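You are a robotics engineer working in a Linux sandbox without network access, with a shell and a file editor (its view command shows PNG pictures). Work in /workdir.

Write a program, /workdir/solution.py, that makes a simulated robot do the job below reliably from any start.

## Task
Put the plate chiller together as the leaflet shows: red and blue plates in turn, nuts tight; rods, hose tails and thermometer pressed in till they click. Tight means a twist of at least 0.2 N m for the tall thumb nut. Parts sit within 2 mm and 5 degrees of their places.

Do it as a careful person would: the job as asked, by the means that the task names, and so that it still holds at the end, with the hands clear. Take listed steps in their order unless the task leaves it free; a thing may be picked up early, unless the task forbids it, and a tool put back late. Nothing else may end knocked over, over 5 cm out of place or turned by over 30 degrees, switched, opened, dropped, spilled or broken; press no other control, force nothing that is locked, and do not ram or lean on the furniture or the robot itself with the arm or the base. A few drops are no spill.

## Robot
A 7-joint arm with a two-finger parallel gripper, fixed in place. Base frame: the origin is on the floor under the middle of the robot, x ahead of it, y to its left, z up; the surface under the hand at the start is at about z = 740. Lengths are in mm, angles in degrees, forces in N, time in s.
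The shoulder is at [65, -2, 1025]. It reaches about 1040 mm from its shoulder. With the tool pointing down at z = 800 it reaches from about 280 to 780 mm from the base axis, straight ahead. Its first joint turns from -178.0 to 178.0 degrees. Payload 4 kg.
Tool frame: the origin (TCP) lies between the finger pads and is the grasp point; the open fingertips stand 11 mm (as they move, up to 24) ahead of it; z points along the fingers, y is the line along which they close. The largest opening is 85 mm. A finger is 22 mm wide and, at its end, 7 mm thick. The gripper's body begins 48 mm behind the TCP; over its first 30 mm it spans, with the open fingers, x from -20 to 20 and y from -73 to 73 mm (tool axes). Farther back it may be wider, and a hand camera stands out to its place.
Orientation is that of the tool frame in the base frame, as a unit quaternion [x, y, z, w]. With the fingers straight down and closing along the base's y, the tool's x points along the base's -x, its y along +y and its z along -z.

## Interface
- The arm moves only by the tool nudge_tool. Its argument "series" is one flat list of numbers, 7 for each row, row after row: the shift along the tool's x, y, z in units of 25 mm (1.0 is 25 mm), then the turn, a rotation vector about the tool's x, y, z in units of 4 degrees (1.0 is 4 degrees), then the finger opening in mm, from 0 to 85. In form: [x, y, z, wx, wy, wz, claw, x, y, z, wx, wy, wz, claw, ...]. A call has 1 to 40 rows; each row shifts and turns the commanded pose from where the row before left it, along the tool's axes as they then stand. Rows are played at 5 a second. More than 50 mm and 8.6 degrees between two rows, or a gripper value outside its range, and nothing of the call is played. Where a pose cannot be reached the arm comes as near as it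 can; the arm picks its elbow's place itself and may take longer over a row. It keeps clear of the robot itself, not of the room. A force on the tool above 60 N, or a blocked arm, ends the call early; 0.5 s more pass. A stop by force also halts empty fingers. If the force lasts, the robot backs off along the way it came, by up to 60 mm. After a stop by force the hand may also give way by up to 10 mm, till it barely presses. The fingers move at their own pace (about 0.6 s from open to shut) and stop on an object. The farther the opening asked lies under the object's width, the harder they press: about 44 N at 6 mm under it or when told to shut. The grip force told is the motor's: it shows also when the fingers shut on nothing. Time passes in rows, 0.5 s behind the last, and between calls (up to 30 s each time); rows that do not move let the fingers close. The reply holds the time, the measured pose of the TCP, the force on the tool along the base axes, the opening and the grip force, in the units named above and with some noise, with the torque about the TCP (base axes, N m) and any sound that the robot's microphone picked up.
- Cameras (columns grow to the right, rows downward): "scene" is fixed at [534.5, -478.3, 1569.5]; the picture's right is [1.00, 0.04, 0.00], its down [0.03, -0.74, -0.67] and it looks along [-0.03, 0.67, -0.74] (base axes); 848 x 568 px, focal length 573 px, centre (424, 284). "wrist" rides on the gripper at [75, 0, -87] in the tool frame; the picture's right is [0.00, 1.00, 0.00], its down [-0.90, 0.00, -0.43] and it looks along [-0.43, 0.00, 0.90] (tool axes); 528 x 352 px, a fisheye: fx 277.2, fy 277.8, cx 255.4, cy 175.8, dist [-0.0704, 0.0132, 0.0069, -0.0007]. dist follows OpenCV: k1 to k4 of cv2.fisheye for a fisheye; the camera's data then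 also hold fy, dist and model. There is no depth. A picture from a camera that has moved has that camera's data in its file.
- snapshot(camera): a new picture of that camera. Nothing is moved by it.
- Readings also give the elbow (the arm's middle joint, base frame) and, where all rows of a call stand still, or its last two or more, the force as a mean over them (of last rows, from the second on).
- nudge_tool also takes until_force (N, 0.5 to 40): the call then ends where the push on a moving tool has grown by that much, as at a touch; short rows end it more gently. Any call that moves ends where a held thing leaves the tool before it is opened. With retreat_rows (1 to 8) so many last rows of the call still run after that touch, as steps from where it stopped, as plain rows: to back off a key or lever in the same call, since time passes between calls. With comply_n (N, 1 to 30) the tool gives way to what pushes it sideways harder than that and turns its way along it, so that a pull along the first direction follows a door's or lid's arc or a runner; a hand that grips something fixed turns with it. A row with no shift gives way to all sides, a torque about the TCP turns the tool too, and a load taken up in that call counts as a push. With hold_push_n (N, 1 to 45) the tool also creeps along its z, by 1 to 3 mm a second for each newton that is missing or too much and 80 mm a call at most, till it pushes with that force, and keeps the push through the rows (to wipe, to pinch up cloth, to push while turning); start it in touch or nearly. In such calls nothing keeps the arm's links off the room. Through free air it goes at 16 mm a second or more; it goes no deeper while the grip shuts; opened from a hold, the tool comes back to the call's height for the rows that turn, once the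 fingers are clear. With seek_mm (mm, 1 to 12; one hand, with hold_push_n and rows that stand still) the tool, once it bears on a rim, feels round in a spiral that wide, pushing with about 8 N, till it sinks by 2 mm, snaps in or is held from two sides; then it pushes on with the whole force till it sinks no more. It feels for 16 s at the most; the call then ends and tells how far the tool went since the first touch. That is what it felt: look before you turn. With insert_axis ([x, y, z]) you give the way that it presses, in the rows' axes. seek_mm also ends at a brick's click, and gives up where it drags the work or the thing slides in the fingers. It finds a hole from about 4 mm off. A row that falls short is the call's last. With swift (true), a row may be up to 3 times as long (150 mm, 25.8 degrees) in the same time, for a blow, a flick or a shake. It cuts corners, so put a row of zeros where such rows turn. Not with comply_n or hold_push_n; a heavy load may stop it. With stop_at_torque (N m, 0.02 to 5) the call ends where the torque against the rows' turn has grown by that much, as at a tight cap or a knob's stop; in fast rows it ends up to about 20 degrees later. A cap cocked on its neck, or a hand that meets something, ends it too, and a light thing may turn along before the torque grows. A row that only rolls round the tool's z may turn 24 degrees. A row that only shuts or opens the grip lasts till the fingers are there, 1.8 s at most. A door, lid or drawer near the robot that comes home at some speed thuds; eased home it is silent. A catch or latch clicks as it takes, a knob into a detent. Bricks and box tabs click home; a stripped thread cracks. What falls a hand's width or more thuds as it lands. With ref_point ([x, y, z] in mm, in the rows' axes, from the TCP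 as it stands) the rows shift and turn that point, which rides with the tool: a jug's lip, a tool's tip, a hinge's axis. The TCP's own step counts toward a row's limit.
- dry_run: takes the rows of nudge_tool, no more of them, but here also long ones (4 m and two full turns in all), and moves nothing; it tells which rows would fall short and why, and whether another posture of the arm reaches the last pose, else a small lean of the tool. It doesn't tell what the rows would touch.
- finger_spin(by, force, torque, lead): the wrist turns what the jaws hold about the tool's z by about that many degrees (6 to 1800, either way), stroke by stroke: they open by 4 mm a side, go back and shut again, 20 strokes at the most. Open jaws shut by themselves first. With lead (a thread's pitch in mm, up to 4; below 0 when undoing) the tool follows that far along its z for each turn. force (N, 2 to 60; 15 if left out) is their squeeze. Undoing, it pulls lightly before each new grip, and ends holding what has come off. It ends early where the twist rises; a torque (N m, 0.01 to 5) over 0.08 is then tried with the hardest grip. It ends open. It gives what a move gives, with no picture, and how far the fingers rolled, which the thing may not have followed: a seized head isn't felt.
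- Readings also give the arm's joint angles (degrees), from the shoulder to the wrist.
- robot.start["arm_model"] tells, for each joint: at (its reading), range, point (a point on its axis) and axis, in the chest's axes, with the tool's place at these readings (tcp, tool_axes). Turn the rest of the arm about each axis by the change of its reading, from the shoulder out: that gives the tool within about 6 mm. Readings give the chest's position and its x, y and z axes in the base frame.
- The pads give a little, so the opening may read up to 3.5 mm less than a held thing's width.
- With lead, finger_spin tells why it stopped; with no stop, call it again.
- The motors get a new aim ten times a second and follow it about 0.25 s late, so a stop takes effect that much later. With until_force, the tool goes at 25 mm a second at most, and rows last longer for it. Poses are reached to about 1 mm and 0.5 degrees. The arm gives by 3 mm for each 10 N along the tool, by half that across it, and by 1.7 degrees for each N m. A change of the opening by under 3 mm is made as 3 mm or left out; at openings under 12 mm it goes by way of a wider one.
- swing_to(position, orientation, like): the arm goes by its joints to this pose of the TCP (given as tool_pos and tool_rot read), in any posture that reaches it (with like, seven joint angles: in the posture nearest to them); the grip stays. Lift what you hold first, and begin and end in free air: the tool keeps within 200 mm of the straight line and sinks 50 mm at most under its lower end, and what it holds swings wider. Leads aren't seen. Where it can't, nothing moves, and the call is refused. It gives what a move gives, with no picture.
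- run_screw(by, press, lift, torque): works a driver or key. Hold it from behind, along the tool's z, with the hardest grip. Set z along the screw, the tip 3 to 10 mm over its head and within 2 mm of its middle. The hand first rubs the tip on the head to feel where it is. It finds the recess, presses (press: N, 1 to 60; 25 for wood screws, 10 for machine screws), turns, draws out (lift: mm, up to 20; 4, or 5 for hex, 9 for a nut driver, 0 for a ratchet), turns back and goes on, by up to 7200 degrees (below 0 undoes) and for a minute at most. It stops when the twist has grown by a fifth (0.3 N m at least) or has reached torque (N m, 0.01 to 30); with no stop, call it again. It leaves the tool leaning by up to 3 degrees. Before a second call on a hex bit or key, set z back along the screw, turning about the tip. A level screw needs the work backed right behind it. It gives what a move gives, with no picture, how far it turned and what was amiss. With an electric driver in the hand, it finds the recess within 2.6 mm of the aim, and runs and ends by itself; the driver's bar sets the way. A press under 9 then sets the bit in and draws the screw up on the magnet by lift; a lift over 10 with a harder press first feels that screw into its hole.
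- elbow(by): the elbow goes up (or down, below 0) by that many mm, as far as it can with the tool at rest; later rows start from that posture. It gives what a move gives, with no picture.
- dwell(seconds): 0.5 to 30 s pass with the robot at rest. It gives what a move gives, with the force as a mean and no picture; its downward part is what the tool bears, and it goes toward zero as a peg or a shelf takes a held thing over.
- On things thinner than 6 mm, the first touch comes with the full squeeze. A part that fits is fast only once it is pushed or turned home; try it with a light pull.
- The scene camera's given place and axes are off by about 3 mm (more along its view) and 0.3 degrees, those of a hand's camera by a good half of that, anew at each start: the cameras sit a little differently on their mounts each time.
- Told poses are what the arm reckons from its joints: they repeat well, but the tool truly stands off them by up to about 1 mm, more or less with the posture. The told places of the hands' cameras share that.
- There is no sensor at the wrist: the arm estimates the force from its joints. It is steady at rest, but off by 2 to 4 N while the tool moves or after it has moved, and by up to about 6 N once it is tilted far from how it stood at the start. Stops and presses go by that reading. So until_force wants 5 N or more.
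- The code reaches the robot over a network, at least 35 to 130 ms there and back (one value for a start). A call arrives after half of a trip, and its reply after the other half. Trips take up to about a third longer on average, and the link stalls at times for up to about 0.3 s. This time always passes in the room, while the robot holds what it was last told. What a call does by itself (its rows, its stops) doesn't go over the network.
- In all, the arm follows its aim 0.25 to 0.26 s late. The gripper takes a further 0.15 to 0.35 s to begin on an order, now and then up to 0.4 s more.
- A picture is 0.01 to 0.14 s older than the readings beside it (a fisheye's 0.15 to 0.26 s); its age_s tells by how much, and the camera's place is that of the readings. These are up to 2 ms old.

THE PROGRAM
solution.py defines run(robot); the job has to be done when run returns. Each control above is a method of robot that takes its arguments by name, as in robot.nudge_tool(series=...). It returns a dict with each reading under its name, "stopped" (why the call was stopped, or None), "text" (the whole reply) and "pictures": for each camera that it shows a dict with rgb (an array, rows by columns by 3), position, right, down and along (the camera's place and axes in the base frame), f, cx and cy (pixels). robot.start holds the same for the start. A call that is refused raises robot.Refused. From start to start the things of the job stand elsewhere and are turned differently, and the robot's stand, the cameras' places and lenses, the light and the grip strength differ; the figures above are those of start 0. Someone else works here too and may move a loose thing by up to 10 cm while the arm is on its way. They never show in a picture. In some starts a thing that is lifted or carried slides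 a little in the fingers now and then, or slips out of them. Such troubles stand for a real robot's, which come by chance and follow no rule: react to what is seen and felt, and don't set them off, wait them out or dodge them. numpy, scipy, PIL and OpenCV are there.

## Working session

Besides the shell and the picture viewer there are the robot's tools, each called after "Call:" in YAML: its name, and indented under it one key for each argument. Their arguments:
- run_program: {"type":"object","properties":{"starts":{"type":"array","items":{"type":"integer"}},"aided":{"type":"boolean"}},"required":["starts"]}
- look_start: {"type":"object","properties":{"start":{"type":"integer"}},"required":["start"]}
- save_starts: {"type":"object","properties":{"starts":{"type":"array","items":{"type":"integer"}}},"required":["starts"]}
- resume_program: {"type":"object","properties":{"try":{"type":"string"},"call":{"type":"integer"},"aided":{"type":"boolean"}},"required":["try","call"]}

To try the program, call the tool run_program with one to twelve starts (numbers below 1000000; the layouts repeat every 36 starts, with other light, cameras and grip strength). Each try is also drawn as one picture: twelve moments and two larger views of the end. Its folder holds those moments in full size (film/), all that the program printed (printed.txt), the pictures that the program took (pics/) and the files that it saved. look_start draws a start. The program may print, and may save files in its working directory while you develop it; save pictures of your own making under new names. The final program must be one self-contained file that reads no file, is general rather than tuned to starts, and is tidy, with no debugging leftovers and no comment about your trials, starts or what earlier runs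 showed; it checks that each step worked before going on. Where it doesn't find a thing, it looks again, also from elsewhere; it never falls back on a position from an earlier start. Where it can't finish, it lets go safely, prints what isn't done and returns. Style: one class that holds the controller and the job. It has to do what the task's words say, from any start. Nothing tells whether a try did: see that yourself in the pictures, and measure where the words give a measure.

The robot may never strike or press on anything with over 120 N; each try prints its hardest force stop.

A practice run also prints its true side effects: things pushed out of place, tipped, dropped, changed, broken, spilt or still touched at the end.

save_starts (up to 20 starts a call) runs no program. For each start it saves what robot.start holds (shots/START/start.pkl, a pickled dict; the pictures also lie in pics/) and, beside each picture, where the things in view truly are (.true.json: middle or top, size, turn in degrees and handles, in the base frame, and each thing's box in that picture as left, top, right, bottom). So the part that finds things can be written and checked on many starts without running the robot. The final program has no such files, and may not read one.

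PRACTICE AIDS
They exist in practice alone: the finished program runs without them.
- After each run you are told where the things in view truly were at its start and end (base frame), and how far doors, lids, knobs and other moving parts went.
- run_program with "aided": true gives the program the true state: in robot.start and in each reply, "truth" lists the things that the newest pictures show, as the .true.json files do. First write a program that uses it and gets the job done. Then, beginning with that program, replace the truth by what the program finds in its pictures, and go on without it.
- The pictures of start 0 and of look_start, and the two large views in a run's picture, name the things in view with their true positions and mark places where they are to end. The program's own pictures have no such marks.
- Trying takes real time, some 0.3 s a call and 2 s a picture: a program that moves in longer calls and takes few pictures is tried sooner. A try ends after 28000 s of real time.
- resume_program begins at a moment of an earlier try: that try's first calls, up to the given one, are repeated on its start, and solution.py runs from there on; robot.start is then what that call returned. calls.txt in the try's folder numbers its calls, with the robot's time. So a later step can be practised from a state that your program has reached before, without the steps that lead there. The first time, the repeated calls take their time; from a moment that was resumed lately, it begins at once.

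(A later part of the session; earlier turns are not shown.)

```bash
cd /workdir; sed -n 320,370p dev/src/10_head.py; cat dev/src/50_grip.py
```

```text
        count = int(np.clip(np.linalg.norm(b - a) / 3, 2, 24))
        lines.append((a + np.outer((np.arange(count) + 0.5) / count, b - a), np.tile(unit(b - a), (count, 1)), shade, cord))

    def ring(x, y, z, radius, shade='any', cord=False):
        points = circle_points(x, y, z, radius, int(np.clip(2.5 * radius, 16, 40)))
        lines.append((points, np.cross(UP, points - [x, y, z]) / radius * np.sign(eye[2] - z), shade, cord))

    if part.kind == 'plate':
        side = 1 if part.colour == 'red' else -1
        loop = [(turned * x, turned * side * y, 3.5) for turned in (1, -1) for x, y in GASKET]
        for a, b in zip(loop, np.roll(loop, -1, 0)):
            straight(a, b, part.colour + 'ness', True)
        for x in (-1, 1):
            ring(64 * x, -14.5 * x * side, 3.5, 9, part.colour + 'ness', True)
    elif part.kind == 'leaflet':
        corners = [(-213, 0, 200), (-213, 0, 0), (213, 0, 0), (213, 0, 200)]
        for a, b in zip(corners, corners[1:]):
            straight(a, b)
    else:
        for x, y, a, b, low, high in BOXES.get(part.kind, []):
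            corners = np.array([(x - a, y - b), (x + a, y - b), (x + a, y + b), (x - a, y + b)], float)
            for start, end in zip(corners, np.roll(corners, -1, 0)):
                near = (eye[:2] - start) @ [end[1] - start[1], start[0] - end[0]] > 0
                z = low if near and part.kind != 'base' else high
                straight((*start, z), (*end, z))
                outer = gap(lines[-1][0] * [1, 1, 0] + (low + high) / 2 * UP, thing(part.kind, 0, np.eye(3))) > -0.1
                lines[-1] = (lines[-1][0][outer], lines[-1][1][outer], 'any', False)
    for x, y, low, high, radius in ROUNDS.get(part.kind, []) if part.kind != 'cover' else []:
        spread = np.degrees(np.arccos(min(1, radius / level_distance(eye, (x, y)))))
        for side in (-spread, spread):
            flank = [x, y, 0] + yawed(heading(eye - [x, y, 0]) + side) @ [radius, 0, 0]
            straight(flank + low * UP, flank + high * UP)
        for z in {'base': [], 'rod': {0, 75} & {low, high}, 'thermometer': {low, high} if low else []}.get(part.kind, [low, high]):
            ring(x, y, z, radius)
    for circle in CIRCLES.get(part.kind, []):
        ring(*circle)
    return lines


@lru_cache(None)
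def probes(kind, colour):
    """Points from a part's middle: where its tint shows, just beside that, and on its surface."""
    part, body = thing(kind, 0, np.eye(3), colour), np.concatenate(pieces(kind))
    cloud = np.random.default_rng(0).uniform(body.min(0) - 10, body.max(0) + 10, (6000, 3))
    if kind == 'back':
        cloud[:, 2] = middle(kind)[2]
    if kind == 'plate':
        inside = np.concatenate([line[0] for line in outline(part, UP)])[::2]
    elif kind == 'cover':
        inside = np.concatenate([circle_points(x, y, z, 9, 16) for x, y in SOCKETS['red'] for z in (18, 24)])
    else:

    # ---- Gripping

    def rated(self, part, pos, axes, width, cost, give=4.0, racked=False):
        """The grip at that pose with the opening to come with, or None where there is no room or reach for it."""
        joints = self.workable(pos, axes) if axes[2, 2] < -0.49 else None
        if (joints is None or self.posture(self.within_reach(pos - 55 * axes[:, 2], axes), axes) is None
                or gap(hand_points(pos, axes, width + 1), part).min() < -1.5):
            return None
        ignore = [part] + [other for other in self.parts if other.kind == 'rack' and racked]
        need, ways = 1.5 + part.misses, []
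        for spare in (3.5,) if racked else (16, 10, 7):
            room = self.room(pos, axes, width + spare, ignore=ignore)
            if room > need:
                room = min([room, self.room(pos, axes, width, ignore=ignore)]
                           + [self.room(pos - back * axes[:, 2], axes, width + spare, ignore=ignore) for back in (20, 45, 70)])
            if room > need:
                ways.append((min(room, spare / 2) + spare / 10, room, spare))
            if room > 5:
                break
        if not ways:
            return None
        _, room, spare = max(ways)
        cost += 0.6 * max(0, 10 - room) + 0.5 * (16 - spare)
        cost += abs(joints[6]) / 50 + abs(joints[4]) / 40 + max(0, 30 - joints[5]) / 8
        cost += sum(8 for failed in self.failed_grips
                    if np.linalg.norm(failed.pos - pos) < 10 and np.linalg.norm(turn_vector(failed.axes.T @ axes)) < 13)
        return SimpleNamespace(pos=pos, axes=axes, width=width, opening=width + spare, give=give, cost=cost, racked=racked)

    def end_grips(self, part):
        """Grips from the part's upper end, with which it can be put in its place; the best first."""
        width, deepest, shallowest, most = END_GRIPS[part.kind]
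        slanted = [(slant, 0) for slant in (-8, 8, -16, 16) if abs(slant) <= most]
        shifted = [(0, shift) for shift in (-8, 8, -16, 16) if part.kind == 'plate']
        grips, racked = [], part.kind == 'plate' and abs(part.pos[2] - RACK_TOP) < 2.5 and part.axes[2, 2] > 0.997
        for ways in ([(0, 0)], slanted + shifted) if part.axes[2, 2] > 0.3 else ():
            for turned, (slant, shift) in product(range(0, 360, 180 if part.kind == 'plate' else 15), ways):
                axes = part.axes @ facing(turned, slant)
                for tips in np.arange(deepest, shallowest + 0.1, 2):
                    pos = point_of(part, shift, 0, tips + 8) - axes[:, 2] * (fingertip(width) - 8)
                    cost = tips - deepest + abs(slant + shift) / 4 + (part.kind == 'cover') * abs(wrap(turned, 180)) / 5
                    grip = self.rated(part, pos, axes, width, cost, racked=racked)
                    if grip is not None:
                        grips.append(grip)
                        break
            if grips:
                break
        return sorted(grips, key=lambda grip: grip.cost)

    def side_grips(self, part, least_slant=0):
        """Grips across a round part that close level, with the fingers upright or leaning; the best first."""
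        level = abs(part.axes[2, 2]) > 0.98
        yaws = range(0, 360, 30) if level else heading(part.axes[:, 2]) + np.array([0, 180])
        leans = (-50, -45, -30, 0, 30, 45, 55, 60) if level else range(-50, 61, 5)
        grips, lowest = [], surface(part)[:, 2].min()
        for (rank, (width, along)), yaw, lean in product(enumerate(SIDE_GRIPS[part.kind][:2]), yaws, leans):
            place, axes = point_of(part, 0, 0, along), facing(yaw, lean)
            if abs(slant_in(axes, part)) < least_slant:
                continue
            sin, cos = np.sin(np.radians(abs(lean))), np.cos(np.radians(lean))
            deepest = min(place[2] - lowest - 1.8, width / 2 + 3, 17)
            for depth in np.geomspace(deepest, min(0.7 * deepest, 2.5), 3):
                across = max(0, 11 - depth / (sin + cos)) * min(1, abs(lean) / 30)
                pos = place - axes @ [-np.sign(lean) * across, 0, fingertip(width) - (depth - (11 - across) * sin) / cos]
                grip = self.rated(part, pos, axes, width, abs(lean) / 10 + 2 * (deepest - depth) + 5 * rank)
                if grip is not None:
                    grips.append(grip)
                    break
        return sorted(grips, key=lambda grip: grip.cost)

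    def cramped_grips(self, part):
        """Steep grips on a part that lies close to other things, the best first; also along a tail, by its collar's crown."""
        grips, lowest = [], surface(part)[:, 2].min()
        for flip, lean, x in product((0, 180), (0, -12, 12), (0, -4, 4, -8, 8)):
            for (width, along), y in product(SIDE_GRIPS[part.kind], (0, -2, 2)):
                place, axes = point_of(part, 0, 0, along), facing(heading(part.axes[:, 2]) + flip, lean)
                depth = min(place[2] - lowest - 1.8, width / 2 + 3, 17) - (11 + x * np.sign(lean)) * abs(lean) / 57
                cost = abs(x) / 3 + abs(y) + abs(lean) / 5 + abs(along - 21) / 10
                pos = place - axes @ [x, y, fingertip(width) - depth]
                grips.append(self.rated(part, pos, axes, width, cost))
            if part.kind == 'tail':
                axes = part.axes @ turn([90, 0, 0])
                axes = turn(axes[:, 1] * (lean + np.degrees(np.arctan2(-axes[2, 0], -axes[2, 2])))) @ axes @ yawed(flip)
                pos = point_of(part, 0, 0, 20) - axes @ [0.75 * x, 0, fingertip(16) + 5.5]
                grips.append(self.rated(part, pos, axes, 16, 3 + abs(x) / 4 + abs(lean) / 5))
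        return sorted(filter(None, grips), key=lambda grip: grip.cost)

    def rough_grips(self, part):
        """Steep grips that close on a small part from any side, and may turn it; the best first."""
        grips, points = [], surface(part)
        for yaw, lean, shift, depth in product(range(0, 360, 15), (0, -15, 15), (0, -8, 8), (4, -8)):
            axes = facing(yaw, lean)
            tips = centre(part) + axes @ [shift, 0, depth]
            x, y, z = ((points - tips) @ axes).T
            between = y[(abs(x) < 11) & (z < -2)]
            if len(between) > 6 and np.ptp(between) < 55:
                width, pos = np.ptp(between), tips + axes[:, 1] * (between.min() + between.max()) / 2
                cost = abs(lean) / 5 + abs(shift) / 3 + width / 5 - depth
                grips.append(self.rated(part, pos - fingertip(width) * axes[:, 2], axes, width, cost, width - 1))
        return sorted(filter(None, grips), key=lambda grip: grip.cost)

    def face_grips(self, plate):
        """Grips on the faces of a plate that stands on edge, the best first."""
        down, grips = -plate.axes[:, 1] * np.sign(plate.axes[2, 1]), []
        for side, shift, depth in product((1, -1), (0, -12, 12), (16, 10)):
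            axes = np.stack([side * np.cross(plate.axes[:, 2], down), side * plate.axes[:, 2], down], 1)
            pos = point_of(plate, shift, 0, 2) + down * (depth - 28 - fingertip(4))
            grips.append(self.rated(plate, pos, axes, 4, abs(shift) / 4 + 16 - depth))
        return sorted(filter(None, grips), key=lambda grip: grip.cost)

    def edge_grips(self, plate, leans=range(-45, 46, 15), shifts=(0, -25, 25, -50, 50, -70, 70)):
        """Grips on the long edges of a plate that lies anyhow, also aslant and off its middle; the best first."""
        grips, (length, width, _) = [], plate.axes.T
        closings = [width, unit(np.cross(UP, length))] if abs(width[2]) > 0.05 else [width]
        for across, side, lean, shift in product(closings, (1, -1), leans, shifts):
            way = turn(lean * across) @ unit(across * across[2] - UP)
            axes = np.stack([side * np.cross(across, way), side * across, way], 1)
            under = np.cross(length, across) * np.sign(np.cross(length, across) @ way)
            corner = [11 * np.sign(np.round(under @ axes[:, 0], 2)), 0, fingertip(PLATE_WIDTH)]
            rolled = 28 * abs(width @ under)
            for depth in (12, 8, 4, 0.6):
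                pos = point_of(plate, shift, 0, 2.1) + (depth + rolled) * under - axes @ corner
                cost = 12 - depth + (abs(lean) + abs(shift) + 2 * rolled) / 6
                grip = self.rated(plate, pos, axes, PLATE_WIDTH, cost, 54 if rolled > 1 else 4)
                if grip is not None and ((surface(plate) - pos) @ way).min() > -46:
                    grips.append(grip)
                    break
        return sorted(grips, key=lambda grip: grip.cost)

    def flipping_grips(self, plate):
        """Grips at one end of an upside-down plate with the fingers leaning towards the other; the best first."""
        if plate.axes[2, 2] < 0.97:
            return []
        grips = self.edge_grips(plate, (-45,), (-65,)) + self.edge_grips(plate, (45,), (65,))
        return sorted(grips, key=lambda grip: grip.cost)

    def working_grips(self, part):
        """Grips with which the part can be put in its place, the best first; a lying rod is taken aslant."""
        grips = [] if part.kind == 'back' else self.end_grips(part)
        if part.kind == 'rod' and not grips:
            return self.side_grips(part, 128)
        return grips

    def take(self, part, grip):
        """Comes up to the part, looks once more from close by, grips it and lifts it."""
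        way = grip.axes[:, 2]
        local = (surface(part) - grip.pos) @ grip.axes
        back = fingertip(grip.width) - local[abs(local[:, 0]) < 25, 2].min() + 12
        on_part = (grip.pos - part.pos) @ part.axes, part.axes.T @ grip.axes
        by_edges = grip.width == PLATE_WIDTH
        self.failed_grips.append(grip)
        self.travel(*self.eased(grip.pos - way * (back + 22), grip.axes), 66 if grip.racked else grip.opening)
        short = self.feel(self.within_reach(grip.pos - way * back, grip.axes), axes=grip.axes)
        edge_on = part.kind in PLATES and not by_edges
        if short > 3 or not (edge_on or self.confirm(part, self.look()) or part.stays):
            part.seen = False
            raise RuntimeError(f'the {name_of(part.kind, part.colour)} is not where it was')
        pos, axes = point_of(part, *on_part[0]), part.axes @ on_part[1]
        self.move(pos - way * (back - 4), axes)
        if grip.racked:
            self.feel(pos + max(0, RACK_TOP - 2.5 - pos[2] + fingertip(grip.width)) * UP)
            self.jaws(grip.opening)
        under = hand_points(pos, axes, grip.width)[:, 2].min() - surface(part)[:, 2].min()
        flat = part.kind in (*PLATES, 'rod') and 0 < under < 3
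        short = self.feel(pos - 5 * UP, 5.0, 3.0) - 5 if flat else self.feel(pos)
        past_middle = fingertip(grip.width) - (centre(part) - pos) @ way
        if short > (3 if flat else 9 if by_edges else np.clip(past_middle - 3, 3, 6)):
            part.seen, part.misses = False, part.misses + 1
            raise RuntimeError(f'the fingers met something beside the {name_of(part.kind, part.colour)}')
        self.jaws(0)
        if not -grip.give < self.opening - grip.width < 2.5:
            part.seen, part.misses = False, part.misses + 1
            self.jaws(grip.opening)
            raise RuntimeError(f'the fingers missed the {name_of(part.kind, part.colour)}')
        self.centre_in_jaws(part, pos)
        part.misses, part.searches, part.stays = 0, 0, False
        self.failed_grips.clear()
        self.move(*self.eased(self.aim + 20 * UP, self.aim_axes), step=10)

    def centre_in_jaws(self, part, hub):
        """The closing jaws bring that point of the part to their middle, and the part square to their pads."""
        across = self.axes[:, 1]
        axis = part.axes[:, 2 if part.kind not in PLATES or self.opening < 20 else 1]
        if abs(axis @ across) > 0.7 or part.kind in PLATES:
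            goal = across * np.sign(axis @ across)
        else:
            goal, hub = axis - across * (axis @ across), part.pos + axis * ((hub - part.pos) @ axis)
        rotation = turn(turn_between(axis, goal))
        part.pos = hub + rotation @ (part.pos - hub) - across * ((hub - self.pos) @ across)
        part.axes = rotation @ part.axes
        self.hold(part)
        self.first_hold = self.held_at, self.held_axes

    def free_spots(self, part):
        """Bare places on the table where the arm works well and the part has not been set down yet; the nearest first."""
        spots = self.shoulder * [1, 1, 0] + np.array(list(product(range(-700, 701, 25), range(-700, 701, 25), [TABLE + 6])))
        out = np.hypot(*(spots - self.shoulder)[:, :2].T)
        spots = spots[(out > 300) & (out < 700)]
        border = np.float32(self.table_outline)
        spots = spots[[cv2.pointPolygonTest(border, (float(x), float(y)), True) > 65 for x, y, _ in spots]]
        for other in self.parts:
            if other is not part:
                spots = spots[gap(spots, other) > (70 if other.kind == 'leaflet' else 38)]
            if other.kind == 'leaflet':
                spots = spots[(spots - other.pos) @ other.axes[:, 1] < 0]
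        spots = [spot for spot in spots if all(level_distance(spot, place) > 40 for place in part.set_downs)]
        return sorted(spots, key=lambda spot: level_distance(spot, part.pos))[:120]

    def turning_ways(self, part):
        """Grips, each with a tilt of the tool at which to set the part down again; the best first."""
        def kept(grips):
            return [(grip.cost + 20, grip, np.degrees(np.arcsin(grip.axes[2, 0]))) for grip in grips[:3]]

        grips, ways = self.side_grips(part), kept(self.cramped_grips(part)) if part.axes[2, 2] > -0.98 else []
        for rank, tilt in enumerate(SET_DOWN_TILTS[part.kind]):
            tilting = [(grip.cost + abs(lean) / 10 + 18 * rank, grip, lean)
                       for grip, side in product(grips, (1, -1) if tilt else (1,))
                       for lean in [wrap(side * (180 - tilt) - slant_in(grip.axes, part))] if -50.5 < lean < 60.5]
            for width in {grip.width for grip in grips}:
                ways += sorted((way for way in tilting if way[1].width == width), key=lambda way: way[0])[:5]
        ways = sorted(ways or kept(self.rough_grips(part)), key=lambda way: way[0])
        return [(grip, [0, lean, 0]) for _, grip, lean in ways]

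    def set_down_poses(self, part, grip, tilt, spots):
        """The tool's poses, with room and reach, from which the part is let go on the table; each with the part's pose."""
        at, held_axes = (part.pos - grip.pos) @ grip.axes, grip.axes.T @ part.axes
        load, large = (surface(part) - grip.pos) @ grip.axes, part.kind in BOXES
        for spot, turned in product(spots, (0, 30, -30, 60, -60, 90, -90, 135, -135, 180)):
            axes = facing(heading(grip.axes[:, 0]) + turned) @ turn(tilt)
            trial = resting(part.kind, spot, axes @ held_axes, TABLE, part.colour)
            pos = trial.pos - axes @ at
            fall = max(0, TABLE + 1.3 - hand_points(pos, axes, grip.width)[:, 2].min())
            if fall > (22 if large else 0.5 if trial.axes[2, 2] > 0.9 else 7):
                return
            pos = pos + fall * UP
            joints = self.workable(pos, axes)
            if joints is not None and joints[3] < 128 and all(
                    self.room(pos + shift, axes, grip.width + 16, load) > 10
                    for shift in (0, 25 * UP, -40 * axes[:, 2])):
                yield pos, axes, at_rest(trial)

    def is_handy(self, part):
        """Whether a part that lies so, or a little nearer or farther, can be taken to be fitted, stood up or turned over."""
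        def has_grips(trial):
            if part.kind == 'back':
                return self.flipping_grips(trial)
            return self.end_grips(trial) or (part.kind in ('rod', 'nut', 'tail') and part.axes[2, 2] > -0.5
                                             and self.side_grips(trial, 128))

        outwards = unit((part.pos - self.shoulder) * [1, 1, 0])
        return all(has_grips(thing(part.kind, part.pos + shift * outwards, part.axes)) for shift in (10, -10))

    def plan_turn(self, part, ways, patience=30):
        """Of so many usable ways, a grip and a pose to set the part down from, after which it is handy; or None."""
        spots, plans = self.free_spots(part), []
        others, self.parts = self.parts, [other for other in self.parts if other is not part]
        try:
            for grip, tilt in ways:
                poses = list(islice(self.set_down_poses(part, grip, tilt, spots), 20)) if len(plans) < patience else []
                for pos, axes, trial in poses:
                    if self.is_handy(trial):
                        return grip, pos, axes
                plans += [(grip, pos, axes) for pos, axes, _ in poses[:1]]
        finally:
            self.parts = others
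        return plans[0] if plans else None

    def turn_round(self, part):
        """Sets a part down elsewhere, stands it up or turns it over, to grip it anew; tells whether there was a way to."""
        if part.kind in PLATES:
            flips = self.flipping_grips(part) if part.kind == 'back' else []
            for grip in flips or sorted(self.edge_grips(part) + self.face_grips(part), key=lambda grip: grip.cost):
                self.take(part, grip)
                (self.turn_over if flips else self.put_aside)()
                return True
        elif part.kind != 'cover':
            plan = self.plan_turn(part, self.turning_ways(part))
            if plan:
                self.take(part, plan[0])
                self.set_down(*plan[1:])
                return True
        return False

    def grip(self):
        return SimpleNamespace(pos=self.pos, axes=self.axes, width=self.opening)

    def put_aside(self):
        """Sets the held part down on a bare place: a plate that is held by its faces so that it tips over gasket up."""
        part = self.held
        tilts = [[0, lean, 0] for lean in (np.clip(wrap(180 - slant_in(self.axes, part)), -45, 55), 0, 30, -30)]
        if part.kind in PLATES and self.opening < 20:
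            tilts.insert(0, [42 * np.sign(self.held_axes[1, 2]) * (1 if part.kind == 'plate' else -1), 0, 0])
        plan = self.plan_turn(part, [(self.grip(), tilt) for tilt in tilts], patience=1)
        self.set_down(*plan[1:] if plan else (np.r_[self.aim[:2], TABLE + 30], self.aim_axes))

    def turn_over(self):
        """Stands the held upside-down plate on its far end and lays it down the other way; it swivels between the pads."""
        def arc(length):
            """The tool's places as the hinge comes down round the plate's lower end."""
            return [end - axes @ hinge + length * (np.cos(angle) * UP - np.sin(angle) * ahead)
                    for angle in np.radians(np.linspace(5, 82, 12))]

        back, side = self.held, np.sign(self.axes[2, 0])
        hinge = np.array([-9 * side, 0, fingertip(PLATE_WIDTH) - 2])
        hub, swivel = self.pos + self.axes @ hinge, turn(-85 * side * self.axes[:, 1])
        plate = thing('plate', hub + swivel @ (point_of(back, 0, 0, 4.2) - hub), swivel @ back.axes @ turn([180, 0, 0]))
        reach, back.set_downs = level_distance(back.pos, hub) + 91, []
        for pos, axes, lies in self.set_down_poses(plate, self.grip(), [0, -50 * side, 0], self.free_spots(back)):
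            ahead = unit(axes[:, 2] * [1, 1, 0])
            end = np.r_[(pos + axes @ hinge + reach * ahead)[:2], TABLE]
            if all(self.workable(stop, axes) is not None and self.room(stop, axes, 72) > 10 for stop in arc(reach)):
                self.travel(self.within_reach(arc(reach)[0] + 25 * UP, axes), axes)
                reach += self.feel(arc(reach)[0] - 15 * UP, 6.0, 3.0) - 15
                self.glide([(stop, axes) for stop in arc(reach - 2)], 8, until_force=25)
                back.kind, back.pos, back.axes = lies.kind, lies.pos, lies.axes
                self.release(back)
                back.seen = False
                return
        self.put_aside()

    def set_down(self, pos, axes):
        self.travel(self.within_reach(pos + 24 * UP, axes), axes, floor=TABLE + 20)
        self.feel(pos - 3 * UP, 5.0, 3.0)
        self.move(self.pos + 0.3 * UP)
        self.release(self.held)

    def release(self, part):
        self.jaws(self.opening + 16)
        self.move(self.within_reach(self.aim - 40 * self.aim_axes[:, 2], self.aim_axes), step=15)
        lies = at_rest(part)
        part.seen = angle_between(lies.axes[:, 2], part.axes[:, 2]) < 4
        part.pos, part.axes = lies.pos, lies.axes
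        part.set_downs.append(centre(part))

    def draw_in(self, plates):
        """Slides plates that are out of reach along their rack, while the other plates still weigh the rack down."""
        def lacking(plate):
            return next((length for length in range(0, 300, 6)
                         if level_distance(plate.pos + length * inwards(plate), self.shoulder) < 718), 0)

        def inwards(plate):
            return plate.axes[:, 1] * np.sign(plate.axes[:, 1] @ (self.shoulder - plate.pos))

        far = [plate for plate in plates if level_distance(plate.pos, self.shoulder) > 722]
        for plate in sorted(far, key=lacking):
            way = inwards(plate)
            ahead = [(other.pos - plate.pos) @ way - RACK_PITCH for other in plates
                     if (other.pos - plate.pos) @ way > 20 and abs((other.pos - plate.pos) @ plate.axes[:, 0]) < 170]
            length = min([max(map(lacking, far))] + ahead)
            if length > min(lacking(plate), 30) - 1:
                self.slide(plate, way, length)

    def slide(self, plate, way, length):
        """Pulls a plate along by its far edge, with fingers that lean outwards and rise a little."""
        if not self.confirm(plate, self.look_at(plate.pos)):
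            plate.seen = False
            raise RuntimeError('the gasket plate is not where it was')
        ignore = [plate] + [part for part in self.parts if part.kind == 'rack' or part.kind == 'plate']
        for lean, side in product((15, 22, 29, 36, 42), (1, -1)):
            axes = facing(heading(-side * way), side * lean)
            touch = plate.pos - way * (28 + 5 * np.tan(np.radians(lean))) - 2.5 * UP - axes @ [-11 * side, 0, fingertip(60)]
            stops = [touch - 6 * way + 30 * UP, touch - 6 * way, touch + length * way + 2 * UP]
            if all(self.workable(pos, axes) is not None and self.room(pos, axes, 60, ignore=ignore) > 5 for pos in stops):
                self.travel(stops[0], axes, 60)
                if self.feel(stops[1]) < 3:
                    plate.pos = plate.pos + way * max(0, length - self.feel(stops[2], 10.0, 5.0))
                self.move(self.aim - 4 * way + 8 * UP)
                self.move(self.aim + 30 * UP)
                return

    def loose(self, kind, colour):
        """The parts of that kind that are still to be fitted, looked for again where their place is in doubt."""
        parts = [part for part in self.parts
                 if name_of(part.kind) == name_of(kind) and colour in (None, part.colour) and not part.fixed]
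        for part in parts:
            if not part.seen:
                self.search(part)
        return parts

    def fetch(self, kind, colour):
        """Ends with such a part in the hand, held so that it can be put in its place; what lies on the chiller first."""
        def on_chiller(part):
            return gap(surface(part) * [1, 1, 0] + (TABLE + 5) * UP, self.base).min() < 0

        def order(part):
            out = level_distance(part.pos, self.shoulder)
            return not on_chiller(part), part is not turned, -out if kind == 'plate' else out

        turned = None
        for _ in range(6):
            loose = sorted(self.loose(kind, colour), key=order)
            if not loose:
                self.find_missing(kind, colour)
                continue
            if kind == 'plate':
                self.draw_in(loose)
            for group in [loose] if not on_chiller(loose[0]) else [loose[:1]] + [loose] * (kind != 'plate'):
                for part in group:
                    for grip in self.working_grips(part):
                        return self.take(part, grip)
                turned = next(filter(self.turn_round, group), None)
                if turned is not None:
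                    break
            else:
                loose[0].seen, loose[0].misses = False, 0
                raise RuntimeError(f'there is no way to grip the {name_of(kind, loose[0].colour)}')
        raise RuntimeError(f'no {name_of(kind, colour)} could be taken')

    def find_missing(self, kind, colour):
        """Looks over the whole table, and on top of things, for a part that has not been seen yet."""
        for _, tint, count in (entry for entry in KIT if entry[0] == kind and colour in (None, entry[1])):
            if sum(part.kind == kind and part.colour == tint for part in self.parts) < count:
                part = resting(kind, (self.block or self.base).pos, np.eye(3), TABLE - 60, tint)
                part.seen = False
                return self.search(part)
```

```bash
cd /workdir; cat dev/src/60_job.py
```

```text
    # ---- Putting together

    def seat_pose(self, holder, place, turned):
        """The tool's pose that has the held part upright at a place on the holder."""
        axes = holder.axes @ yawed(turned) @ self.held_axes.T
        return point_of(holder, *place) - axes @ self.held_at, axes

    def line_up(self, holder, place, entry):
        """Brings the held part to just over where it enters, by sight; gives the tool's pose with the part seated."""
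        part = self.held
        self.seat = thing(part.kind, point_of(holder, *place), holder.axes)
        for _ in range(4):
            ways = []
            for turned in range(0, 360, 180 if part.kind in BOXES else 10):
                pos, axes = self.seat_pose(holder, place, turned)
                joints = self.posture(pos, axes)
                if joints is not None:
                    room = 10 if part.kind == 'plate' else self.room(pos, axes, self.opening + 10)
                    ways.append((abs(joints[6]) / 40 - min(room, 10), turned))
            if not ways:
                raise RuntimeError('the chiller is out of reach')
            turned = min(ways)[1]
            pos, axes = self.seat_pose(holder, place, turned)
            over = max(entry + 24, (CARRY_HEIGHT if part.kind in BOXES else 0) - point_of(holder, *place)[2])
            self.travel(pos + over * UP, axes)
            view = self.look()
            if part.kind != 'rod' or self.held_axes[2, 2] > -0.9:
                self.sight_hold(view)
            if self.sight_chiller(view) and angle_between(part.axes[:, 2], UP) < 6:
                if part.kind == 'rod':
                    self.feel_hold(0.87 * np.array(place))
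                pos, axes = self.seat_pose(holder, place, turned)
                self.move(pos + (entry + 8) * UP, axes, 10)
                miss = (point_of(holder, *place) - part.pos) * [1, 1, 0]
                self.move(self.aim + miss - 4 * UP)
                return self.aim * [1, 1, 0] + pos[2] * UP
        raise RuntimeError(f'the {name_of(part.kind, part.colour)} does not line up with its place')

    def feel_hold(self, place):
        """Measures how far the rod stands out of the fingers by touching the base with it, and the rest by sight."""
        spot, rod = point_of(self.base, *place[:2], 15), self.held
        self.move(self.aim + (spot - rod.pos) * [1, 1, 0], step=10)
        if self.feel(self.aim + spot - rod.pos - 22 * UP, 6.0, 4.0) < 2:
            raise RuntimeError('the guide rod does not touch the base')
        rod.pos[2] = spot[2]
        self.hold(rod)
        self.move(self.pos + 8 * UP, step=10)
        if self.held_axes[2, 2] > -0.9:
            view, trial = self.look(), copy(rod)
            if self.fit(trial, [view], (3, 3, 0, 2, 2, 0), (8, 5, 3, 2, 2)) > LEAST_MATCH['rod']:
                rod.pos, rod.axes = trial.pos, trial.axes
                self.hold(rod)

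    def bear_down(self, force, **options):
        self.press(force, insert_axis=(-UP @ self.aim_axes).tolist(), **options)

    def leave(self, part, holder, place, spare=12):
        """Lets go of a part that is in its place, and lifts the hand clear of it."""
        self.jaws(self.opening + spare)
        turned = heading(part.axes[:, 0] @ holder.axes)
        part.pos, part.axes = point_of(holder, *place), holder.axes @ yawed(180 * round(turned / 180))
        part.fixed = True

    def check_seat(self, part):
        """Makes sure that a picture shows the part level, in its place and at its height on the chiller."""
        view = self.look()
        self.sight_chiller(view)
        trial = thing(part.kind, part.pos, part.axes, part.colour)
        self.fit(trial, [view], (1.5, 1.5, 4, 2, 2, 1) if part.kind in BOXES else (1, 1, 2, 0, 0, 0))
        slack = 1 if part.kind in BOXES else 1.6
        if (trial.match < LEAST_MATCH[part.kind] / slack or abs(trial.pos[2] - part.pos[2]) > 3 * slack
                or level_distance(trial.pos, part.pos) > 2.5 * slack or angle_between(trial.axes[:, 2], UP) > 3):
            part.fixed = part.seen = False
            raise RuntimeError(f'the {name_of(part.kind, part.colour)} does not lie right on the chiller')

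    def stack_plate(self, level):
        part, place = self.held, (0, 0, 15 + PLATE_PITCH * level)
        seated = self.line_up(self.base, place, 79 - place[2])
        tips = part.pos[2] - (self.pos[2] - fingertip(self.opening))
        if self.feel(seated + max(-1, tips + 1.5) * UP, 8.0) > 6:
            raise RuntimeError('the gasket plate does not go down the rods')
        self.leave(part, self.base, place, 10)
        self.rise()

    def lay_cover(self):
        part, place = self.held, (0, 0, 15 + PLATE_PITCH * 8)
        seated = self.line_up(self.base, place, 83 - place[2])
        if self.feel(seated - 2 * UP, 12.0) > 10:
            self.bear_down(14, seek_mm=4)
            if self.feel(np.r_[self.aim[:2], seated[2] - 2], 12.0) > 10:
                raise RuntimeError('the pressure plate does not go over the studs')
        self.leave(part, self.base, place)
        self.rise(CARRY_HEIGHT + 50)

    def push_in(self, holder, place):
        """Pushes the held rod, hose tail or thermometer into its hole, and listens for the click."""
        part, entry = self.held, ENTRY[self.held.kind]
        seated = self.line_up(holder, place, entry)
        self.clicked = False
        if self.feel(seated - 2 * UP, 7.0, 3.0) > entry - 3 and not self.clicked:
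            self.bear_down(10, seek_mm=4)
            if self.pos[2] - seated[2] > entry - 5 and not self.clicked:
                raise RuntimeError(f'the {name_of(part.kind, part.colour)} does not find its hole')
        if not self.clicked and self.held_axes[2, 2] < -0.9:
            self.feel(np.r_[self.aim[:2], seated[2] - 9], 22.0, 2.0)
        self.move(np.r_[self.aim[:2], self.pos[2]])
        self.leave(part, holder, place)
        self.rise(surface(part)[:, 2].max() + entry + 30)

    def press_home(self, part):
        """Presses on top of a part that has not clicked yet with shut fingers; the grip's friction is often too low."""
        if self.clicked:
            return
        top, entry = np.r_[part.pos[:2], surface(part)[:, 2].max() + fingertip(0)], ENTRY[part.kind]
        self.jaws(0)
        self.move(top + (entry + 3) * UP, turn(-lean_of(self.aim_axes)) @ self.aim_axes, 10)
        self.feel(top + 3 * UP, 7.0, 3.0)
        self.feel(top - 20 * UP, 40.0, 1.0)
        if not self.clicked and self.pos[2] > top[2] - 4:
            self.bear_down(45)
        proud = self.pos[2] - top[2]
        self.move(top + (entry + 10) * UP)
        if not self.clicked and abs(proud) > 1.5:
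            part.fixed = part.seen = False
            part.pos = part.pos + max(proud, 0) * UP
            raise RuntimeError(f'the {name_of(part.kind, part.colour)} did not click')

    def set_nut(self, stud):
        part, place = self.held, (*stud, 65.3)
        seated = self.line_up(self.base, place, 83 - place[2])
        if self.feel(seated - 2 * UP, 6.0, 3.0) > 9:
            self.bear_down(9, seek_mm=4)
            if self.feel(np.r_[self.aim[:2], seated[2] - 2], 6.0, 3.0) > 9:
                raise RuntimeError('the thumb nut does not go over its stud')
        self.leave(part, self.base, place, 9)
        self.rise(TABLE + 126)

    def grip_nut(self, place):
        """Winds the wrist back for a stroke and shuts the fingers on the knob."""
        self.roll(self.joints[6] - STROKE / 2)
        self.move(place)
        self.jaws(0)
        if not 21 < self.opening < 28:
            raise RuntimeError('the fingers missed the thumb nut')
        self.move(place - 1.2 * UP)

    def run_down(self, nut):
        """Screws a nut down to just above the pressure plate, and notes what twist is read while it runs free."""
        place = self.fingers_on(nut)
        while nut.screwed < FREE_RUN:
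            self.grip_nut(place)
            self.roll(STROKE)
            self.idle_twists.append(self.reply['moment'][2])
            self.end_stroke(nut)
        self.fingers_off()

    def tighten(self, nut):
        """Gives a nut one stroke; it is tight if the twist rises or the pads ride over the knob's ribs, twice over."""
        self.grip_nut(self.fingers_on(nut))
        signs = 0
        for step in range(9):
            if signs < 2:
                before = self.opening
                self.roll(STROKE / 9)
                signs += (self.reply['moment'][2] - np.median(self.idle_twists) > TIGHT
                          or step > 0 and self.opening > before + 0.2)
        self.end_stroke(nut)
        self.fingers_off()
        return signs == 2

    def end_stroke(self, nut):
        self.jaws(34)
        nut.screwed += STROKE
        nut.pos = np.r_[nut.pos[:2], max(nut.pos[2] - THREAD_PITCH * STROKE / 360, self.cover.pos[2] + 9)]

    def fingers_off(self):
        self.rise(TABLE + 126)
        self.roll(self.joints[6] - 20)

    def fingers_on(self, nut):
        """Brings the open fingers round the nut's knob, just above the sockets; gives the tool's place."""
        for _ in range(3):
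            over = np.r_[nut.pos[:2], TABLE + 126]
            self.travel(over, facing(heading(over - self.shoulder) + np.clip(self.joints[6], -120, 120)), 36)
            if self.sight_chiller(self.look()):
                place = np.r_[nut.pos[:2], TABLE + 77.7 + fingertip(25)]
                self.move(np.r_[place[:2], self.aim[2] - 4])
                if self.feel(place) < 3:
                    return place
                self.rise()
        raise RuntimeError('the fingers do not get round the thumb nut')

    def attempt(self, step, tries=3):
        """Does a step, and again from a raised hand if it goes amiss."""
        for left in reversed(range(tries)):
            try:
                return step()
            except (RuntimeError, ValueError, self.robot.Refused) as problem:
                if not left:
                    raise
                print(f'Trying again: {problem}.')
                self.back_off()

    def fell_into_place(self, part):
        """Whether a part that needs no pressing lies just where it was being brought."""
        if self.seat is None or part.kind not in ('plate', 'cover', 'nut'):
            return False
        x, y, z = (part.pos - self.seat.pos) @ self.seat.axes
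        askew = abs(wrap(heading(part.axes[:, 0] @ self.seat.axes), 180)) if part.kind in BOXES else 0
        return np.hypot(x, y) < 1.8 and abs(z) < 2.5 and max(askew, angle_between(part.axes[:, 2], UP)) < 2.5

    def install(self, kind, colour, put_in_place):
        """Fetches a part, puts it in its place and makes sure of it, again if it is lost or does not go in; gives it."""
        def step():
            nonlocal part
            if self.held is None and not (part and part.fixed):
                for part in filter(self.fell_into_place, self.loose(kind, colour)):
                    part.pos, part.axes, part.fixed = self.seat.pos, self.seat.axes, True
                    return part
                self.fetch(kind, colour)
            if self.held is not None:
                part = self.held
                put_in_place()
            (self.press_home if kind in ENTRY else self.check_seat)(part)
            return part

        self.seat = part = None
        return self.attempt(step, 12)

    def back_off(self):
        """Opens fingers that hold nothing, and lifts the hand."""
        if self.held is None and self.reply['gripper_force'] > 5:
            self.jaws(self.opening + 12)
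        height = np.clip(self.aim[2] + 15, CARRY_HEIGHT + 40, max(self.aim[2], CARRY_HEIGHT + 120))
        self.glide([self.eased(np.r_[self.aim[:2], height], self.aim_axes)], 15)

    def fit_rods(self):
        for hole in ROD_HOLES:
            self.install('rod', None, lambda: self.push_in(self.base, (*hole, 3.5)))

    def fit_plates(self):
        for level in range(8):
            self.install('plate', ('red', 'blue')[level % 2], lambda: self.stack_plate(level))

    def fit_cover(self):
        self.install('cover', None, self.lay_cover)

    def fit_nuts(self):
        """All nuts are run down first and then tightened crosswise by turns, so that the pressure plate stays level."""
        nuts = []
        for stud in STUDS:
            nuts.append(self.install('nut', None, lambda: self.set_nut(stud)))
            self.attempt(lambda: self.run_down(nuts[-1]))
        for _ in range(3):
            slack = nuts
            for _ in range(10):
                slack = [nut for nut in slack if not self.attempt(lambda: self.tighten(nut))]
            if slack:
                raise RuntimeError('a thumb nut does not get tight')

    def fit_tails(self):
        def push_tail():
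            seated = [part.pos for part in self.parts if part.kind == 'tail' and part.fixed]
            free = [socket for socket in SOCKETS[self.held.colour]
                    if all(level_distance(point_of(self.cover, *socket, 0), pos) > 10 for pos in seated)]
            self.push_in(self.cover, (*free[-1], 13))

        self.attempt(self.sight_cover)
        for _ in range(4):
            self.install('tail', None, push_tail)

    def fit_thermometer(self):
        self.install('thermometer', None, lambda: self.push_in(self.cover, (0, 0, 10.5)))

    def let_go(self):
        """Sets down whatever is still in the hand, and lifts the hand clear."""
        self.back_off()
        if self.held is not None:
            self.put_aside()
        self.rise(TABLE + 220)

    def run(self):
        steps = [('finding the kit', lambda: self.attempt(self.survey)), ('guide rods', self.fit_rods),
                 ('gasket plates', self.fit_plates), ('pressure plate', self.fit_cover), ('thumb nuts', self.fit_nuts),
                 ('hose tails', self.fit_tails), ('thermometer', self.fit_thermometer)]
        try:
            while steps:
                steps[0][1]()
                steps.pop(0)
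            print('The plate chiller is put together.')
        except Exception as problem:
            print(f'Stopped: {problem}. Not done:', ', '.join(name for name, _ in steps))
        try:
            self.attempt(self.let_go)
        except Exception as problem:
            print(f'The hand could not be cleared: {problem}.')


def run(robot):
    ChillerAssembly(robot).run()
```

```bash
cd /workdir; cat dev/src/40_look.py
```

```text
    # ---- Looking about

    def look(self):
        self.read(self.robot.dwell(seconds=0.5))
        return self.develop(self.robot.snapshot(camera='wrist')['pictures']['wrist'], self.pos, self.axes, self.opening)

    def look_at(self, place, twist=0, distance=220.0, aside=0.0):
        """A picture of the place from above, with the camera's side turned about that far from outwards."""
        azimuth = heading(place - self.shoulder)
        leaflets = [part for part in self.parts if part.kind == 'leaflet']
        for farther, turned, lean in sorted(product((0, 60, 120), range(-135, 136, 45), (0, 15, 30, 45)),
                                            key=lambda way: way[0] + abs(way[1] - twist) + 2 * way[2]):
            axes = facing(azimuth + turned, lean)
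            eye = place - axes @ ((distance + farther) * np.array([-0.24, 0, 0.97]) + [0, aside, 0])
            pos = self.within_reach(eye - axes @ CAMERA_AT, axes)
            if (np.linalg.norm(pos + axes @ CAMERA_AT - eye) < 50 and self.workable(pos, axes) is not None
                    and self.room(pos, axes, 85, self.load()) > 20 and pos[2] > TABLE + 90
                    and all(gap(np.linspace(place, eye, 80), leaflet).min() > 5 for leaflet in leaflets)):
                self.travel(pos, axes, None if self.held else 85)
                return self.look()
        raise RuntimeError('there is no free view of the place')

    def sector(self):
        """The directions from the arm's column between which the scene camera shows the green table."""
        view = self.robot.start['pictures']['scene']
        angles, radii = np.meshgrid(np.arange(-170, 171.0), np.arange(250, 800, 10.0))
        points = self.shoulder * [1, 1, 0] + np.stack([radii * np.cos(np.radians(angles)), radii * np.sin(np.radians(angles)),
                                                       np.full_like(radii, TABLE)], -1)
        x, y, z = np.moveaxis((points - view['position']) @ np.array([view['right'], view['down'], view['along']]).T, -1, 0)
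        pixels = np.stack([x, y], -1) * view['f'] / np.maximum(z, 1e-3)[..., None] + [view['cx'], view['cy']]
        red, green, blue = (sample(cv2.blur(view['rgb'][..., i].astype(np.float32), (3, 3)), pixels) for i in range(3))
        table = cv2.erode(np.uint8((green > 1.12 * red) & (green > 1.03 * blue) & (green > 30)), np.ones((3, 3))) > 0
        return np.percentile(angles[table], [1, 99]) if table.sum() > 500 else np.array([-80.0, 80.0])

    def overview(self, shift=0.0):
        """Pictures of the whole table from high up, in an outer and an inner arc."""
        low, high = self.table_sector
        views = []
        for out, height, lean, angles in ((630, 1180, 28, np.linspace(high - 18, low + 18, 4)),
                                          (400, 1150, 18, np.linspace(low + 28, high - 28, 3))):
            for angle in angles + shift:
                axes = facing(angle, lean)
                pos = self.shoulder * [1, 1, 0] + yawed(angle) @ [out, 0, height] - axes @ CAMERA_AT
                if self.table_outline is None and not views:
                    self.swing(pos, axes)
                self.travel(pos, axes, None if self.held else 85)
                views.append(self.look())
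        return views

    def survey(self):
        """Finds the leaflet and the kit, and how the wrist camera sits on its mount."""
        self.table_sector = self.sector()
        self.base = self.block = self.cover = None
        views = self.overview()
        self.find_table(views)
        leaflet = self.find_leaflet(views)
        self.parts = [leaflet, thing('foot', leaflet.pos, yawed(heading(leaflet.axes[:, 0])))]
        for shift in (12, -12, None):
            if self.cover is None and not self.take_stock(views, KIT[:1]):
                views += self.calibrate()
            missing = self.take_stock(views)
            if not missing or shift is None:
                break
            views += self.overview(shift)
        if missing:
            print('Not seen so far:', ', '.join(missing))
        if self.base is None or self.cover is None:
            raise RuntimeError('the base or the pressure plate is not to be seen')

    def take_stock(self, views, kit=KIT):
        """Adds the parts of the kit that are not known yet; tells which are still missing."""
        missing = []
        for kind, colour, count in kit:
            def lacking():
                return count - sum(part.kind == kind and part.colour == colour for part in self.parts)

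            self.parts += self.in_block(kind, views)[:lacking()]
            for rests in (RESTS.get(kind)[:1], RESTS[kind]):
                if lacking():
                    self.parts += self.find(kind, colour, views, self.table_window(), lacking(), rests,
                                            RACK_TOP if kind == 'plate' else TABLE)
            if lacking():
                missing.append(name_of(kind, colour))
            elif kind in ('base', 'block', 'cover'):
                setattr(self, kind, next(part for part in self.parts if part.kind == kind))
        self.parts = [part for part in self.parts if part.kind != 'rack']
        for colour in SOCKETS:
            plates = [part for part in self.parts if part.kind == 'plate' and part.colour == colour]
            if plates:
                ends = max(product(plates, plates), key=lambda pair: level_distance(pair[0].pos, pair[1].pos))
                self.parts.append(resting('rack', (ends[0].pos + ends[1].pos) / 2, plates[0].axes, TABLE, colour))
        return missing

    def in_block(self, kind, views):
        """The rods or the thermometer that stand in holes of the block and are not known yet, best first."""
        found = [thing(kind, point_of(self.block, *hole), self.block.axes) for hole in BLOCK_HOLES.get(kind, []) if self.block]
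        for part in found:
            near = self.views_of(centre(part), views)
            if near:
                self.fit(part, near, (1.5, 1.5, 0, 0, 0, 0) if kind == 'rod' else (4, 4, 1, 2, 2, 0))
        return sorted((part for part in found if part.match > LEAST_MATCH[kind] and not self.is_known(part)),
                      key=lambda part: -part.match)

    def calibrate(self):
        """Looks at the pressure plate from three sides; what the views disagree on is the camera's offset."""
        for _ in range(3):
            views = [self.look_at(self.cover.pos, twist, distance) for twist, distance in ((-90, 215), (0, 280), (90, 215))]
            mount = self.mount
            if self.fit(self.cover, views, reach=(8, 6, 4, 3, 2, 2), calibrate=True) > 0.5:
                return views
            self.mount = mount
            self.search(self.cover)
        raise RuntimeError('the views of the pressure plate do not agree')

    def confirm(self, part, view, riders=()):
        """Sharpens the place of the part and its riders from a new picture, if it is still about where it was."""
        before, best = copy(part), copy(part)
        small = part.kind not in BOXES
        doubt = (3, 3, 0, 0, 0, 0 if small and abs(part.axes[2, 2]) > 0.99 else 1 if riders else 4)
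        starts = [(0 * UP, (5, 3, 2, 2)), (0 * UP, (10, 7, 4, 3, 2, 2))]
        starts += [(3.5 * yawed(angle)[:, 0], (5, 3, 2, 2)) for angle in range(0, 360, 90) if small]
        best.match = least = LEAST_MATCH[part.kind] * (0.85 if part.kind in ('nut', 'thermometer') else 1)
        for shift, reach in starts:
            if best.match < (0.55 if small else 0.45):
                self.carry_along(part, thing(part.kind, before.pos + shift, before.axes), riders)
                match = self.fit(part, [view], doubt, reach, [self.held] if self.held else [], riders)
                if match > best.match and np.linalg.norm(part.pos - before.pos) < (9 if small else 7):
                    best = copy(part)
        self.carry_along(part, best, riders)
        part.match = best.match
        return best.match > least

    def search(self, part):
        """Finds a part that was moved or dropped: round its last place, else on the whole table."""
        place, aside = np.r_[centre(part)[:2], TABLE + 15], (0, 1, -1)[part.searches % 3]
        self.parts = [other for other in self.parts if other is not part]
        try:
            views = self.views_round(place, (45 * aside - 70, 45 * aside + 70), 290)
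            leads = self.find_anywhere(part, views, around(place, 230))
            if leads and leads[0].score > 0.35 and not part.searches and level_distance(centre(leads[0]), place) < 60:
                finds = leads[:1]
            else:
                finds = self.follow_up(part, [lead for lead in leads if lead.score > 0.12], aside)
            if not any(map(is_certain, finds)):
                views += self.overview(8 * aside)
                leads = [lead for lead in self.find_anywhere(part, views, self.table_window())
                         if all(level_distance(centre(lead), centre(find)) > 40 for find in finds)]
                finds += self.follow_up(part, leads, aside)
            if not finds:
                raise RuntimeError(f'a {name_of(part.kind, part.colour)} is not to be seen')
            found = max(finds, key=lambda find: find.score)
            part.stays = part.searches > 0 and found.match > 0.4 and np.linalg.norm(found.pos - part.pos) < 5
            lift = 0 if found.axes[2, 2] > 0.97 else np.clip(self.contact(found)[1], 0, 3)
            part.kind, part.pos, part.axes = found.kind, found.pos + lift * UP, found.axes
            part.match, part.seen = found.match, True
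        finally:
            part.searches += 1
            self.parts.append(part)

    def follow_up(self, part, leads, aside):
        """Looks at the best leads from close by, till one is certain; gives what is found at them."""
        finds, large = [], part.kind in BOXES
        for lead in leads[:2]:
            if not any(map(is_certain, finds)):
                views = self.views_round(centre(lead), (-100, 45 * aside, 100), 250 if large else 205 - 20 * aside)
                close = self.find_anywhere(part, views, around(centre(lead), 130 if large else 70), [lead])
                finds += [find for find in close[:1] if find.score > 0.1]
        return finds

    def views_round(self, place, twists, distance):
        """Pictures of a place from several sides, as far as the camera gets there."""
        views = []
        for twist in twists:
            try:
                views.append(self.look_at(place, twist, distance))
            except RuntimeError:
                self.back_off()
        return views

    def find_anywhere(self, part, views, window, leads=()):
        """Finds of a lost part, the best first; a plate whose gasket does not show may lie upside down."""
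        for holder in [other for other in self.parts if other.kind in ('block', 'rack')]:
            self.refind(holder, views)
        found = []
        for kind in PLATES if part.kind in PLATES else [part.kind]:
            if not any(map(is_certain, found)):
                sought = thing(kind, part.pos, part.axes, part.colour)
                sought.searches = part.searches
                found += [find for find in self.find_lost(sought, views, window, [lead for lead in leads if lead.kind == kind])
                          if all(level_distance(find.pos, other.pos) > 50 or other.score < 0.15 for other in found)]
        return spaced(found, lambda find: -find.score)

    def find_lost(self, part, views, window, leads):
        """Finds of a part on the table or a rack, in a hole, or anyhow on other things; the best first."""
        kind, colour = part.kind, part.colour
        odd = [self.unexplained(view, part) for view in views]
        found = self.find(kind, colour, views, window, 2) + self.in_block(kind, views)
        found += self.find(kind, colour, views, window, 2, support=RACK_TOP, covering=[]) if kind == 'plate' else []
        trials = [copy(trial) for trial in [*found, *leads]]
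        if self.seat is not None and self.seat.kind == kind:
            trials += [thing(kind, self.seat.pos + rise * UP, self.seat.axes, colour) for rise in (0, 6)]
        for place in self.blots(part, odd, window):
            near = self.views_of(np.r_[place, TABLE + 40], odd, 4)
            trials += self.hunt(part, near, place) if near else []
        for trial in found:
            trial.match *= 1.2
        found = self.ranked(found + self.fitting(trials, views), odd)
        for stage in range(3 if leads else 1):
            if found and kind not in BOXES and found[0].match < 0.55:
                found = self.ranked(found + self.fitting(self.tumbled(found[0], stage + 3 * part.searches), views), odd)
        return found

    def fitting(self, trials, views):
        """Those of the poses, at any height and slant, whose lines can be brought onto the pictures'."""
        for trial in trials:
            near, trial.match = self.views_of(centre(trial), views, 4), 0.0
            if near and self.fit(trial, near, (6, 6, 8, 10, 10, 10), (8, 5, 3) if trial.kind in BOXES else (5, 3)):
                self.fit(trial, near, (2, 2, 3, 4, 4, 4), (3, 2, 2))
        return [trial for trial in trials if trial.match > 0.8 * LEAST_MATCH[trial.kind]]

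    def ranked(self, finds, views):
        """The best find at each place, by its lines, its tint and how it rests; the best first."""
        for find in finds:
            find.score = find.match * self.stands_out(find, views) / max(1, max(self.contact(find)) / 3)
        return spaced([find for find in finds if find.score > 0.05 and not self.is_known(find)], lambda find: -find.score)

    def tumbled(self, part, seed):
        """The part turned at random about its middle, to tilts like those at which it can lie."""
        random, trials = np.random.default_rng(seed), []
        for yaw in np.arange(0, 360, 9) + random.uniform(0, 9):
            axes = yawed(yaw) @ turn([0, random.choice([tilt for tilt, _ in RESTS[part.kind] if tilt % 180])
                                      + random.normal(0, 8), 0])
            trials.append(thing(part.kind, random.normal(centre(part), 3) - axes @ middle(part.kind), axes, part.colour))
        return trials

    def refind(self, holder, views):
        """Sharpens where the block or a rack lies, and looks round for a block that is not there any more."""
        near, parts, now = self.views_of(centre(holder), views), self.parts, copy(holder)
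        riders = [part for part in parts if holder is self.block and part.kind in BLOCK_HOLES and part.axes[2, 2] > 0.97
                  and gap(part.pos + UP, holder) < 0]
        self.parts = [part for part in parts if not any(part is other for other in [holder] + riders)]
        if near and self.fit(now, near, (6, 6, 0, 0, 0, 3), (8, 5, 3, 2)) < 0.6 and holder is self.block:
            leaflets = [part for part in parts if part.kind == 'leaflet']
            for block in self.find('block', None, views, around(holder.pos, 230), covering=leaflets):
                now = block if block.match > max(0.55, now.match + 0.1) else now
        self.parts = parts
        if near and now.match > 0.4:
            self.carry_along(holder, now, riders)

    def carry_along(self, holder, now, riders):
        """Moves the holder to its new pose, and what rides on it likewise."""
        rotation, origin = turn(turn_vector(now.axes @ holder.axes.T)), holder.pos
        for part in [holder] + [rider for rider in riders if rider is not holder]:
            part.pos, part.axes = now.pos + rotation @ (part.pos - origin), rotation @ part.axes

    def sight_chiller(self, view):
        """Sharpens where the chiller stands; if it is not there any more, finds it again and tells so."""
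        riders = [part for part in self.parts if part.fixed]
        showing = [part for part in riders if part.kind in ('cover', 'nut')]
        before, back = copy(self.base), (self.aim, self.aim_axes, self.claw)
        if self.confirm(self.base, view, showing):
            now = copy(self.base)
            self.carry_along(self.base, before, showing)
            self.carry_along(self.base, now, riders)
            return True
        views = [self.look_at(before.pos, 0, 330, aside) for aside in (-120, 120)]
        self.carry_along(self.base, self.find_chiller(views, riders), riders)
        if level_distance(self.base.pos, before.pos) > 3 or angle_between(self.base.axes[:, 0], before.axes[:, 0]) > 2:
            return False
        self.travel(*back)
        return True

    def find_chiller(self, views, riders):
        """Where the base stands, with all that is on it already."""
        before, found = copy(self.base), []
        covering = [part for part in self.parts if part.kind == 'leaflet']
        for score, place, yaw in self.candidates('base', None, views, around(before.pos, 280), covering, 3,
                                                 RESTS['base'][0], TABLE):
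            trial = thing('base', np.r_[place, TABLE], before.axes @ yawed(wrap(yaw - heading(before.axes[:, 0]), 180)))
            self.carry_along(self.base, trial, riders)
            if self.fit(self.base, views) > LEAST_MATCH['base']:
                found.append((score * self.base.match, copy(self.base)))
            self.carry_along(self.base, trial, [])
            self.carry_along(self.base, before, riders)
        if not found:
            raise RuntimeError('the base is not to be seen')
        return max(found, key=lambda find: find[0])[1]

    def sight_cover(self):
        """Measures from two sides how the pressure plate lies on the stack."""
        views = [self.look_at(self.cover.pos, twist, 200) for twist in (-90, 90)]
        if self.sight_chiller(views[0]):
            self.fit(self.base, views, (2, 2, 0, 0, 0, 1), riders=[self.cover])
            self.fit(self.base, views, (1, 1, 0, 0, 0, 1))
            self.fit(self.cover, views, (1.5, 1.5, 2, 0, 0, 1))

    def sight_hold(self, view):
        """Measures how the part sits in the fingers, where it may have slid down and then swung round their tips."""
        def fitted(slide, swung):
            rotation = turn(swung * self.axes[:, 1])
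            trial = thing(part.kind, tips + rotation @ (taken - slide * UP - tips), rotation @ axes, part.colour)
            self.fit(trial, [view], (1, 1, 2, 4, 4, 0) if swung else HOLD_DOUBT[part.kind])
            trial.score = trial.match - 0.002 * slide - 0.15 * bool(swung)
            return trial

        part, tips = self.held, self.pos + (fingertip(self.opening) - 4) * self.axes[:, 2]
        taken, axes = self.pos + self.axes @ self.first_hold[0], self.axes @ self.first_hold[1]
        best = max((fitted(slide, 0) for slide in range(0, 22, 3)), key=lambda trial: trial.score)
        if part.kind not in BOXES and (best.score < 0.25 or np.linalg.norm(best.pos - taken) > 9):
            best = max([best] + [fitted(*way) for way in product(range(9, 22, 3), (-28, -14, 14, 28))],
                       key=lambda trial: trial.score)
        part.match = best.match
        if best.score > 0.2:
            part.pos, part.axes = best.pos, best.axes
            self.hold(part)
```

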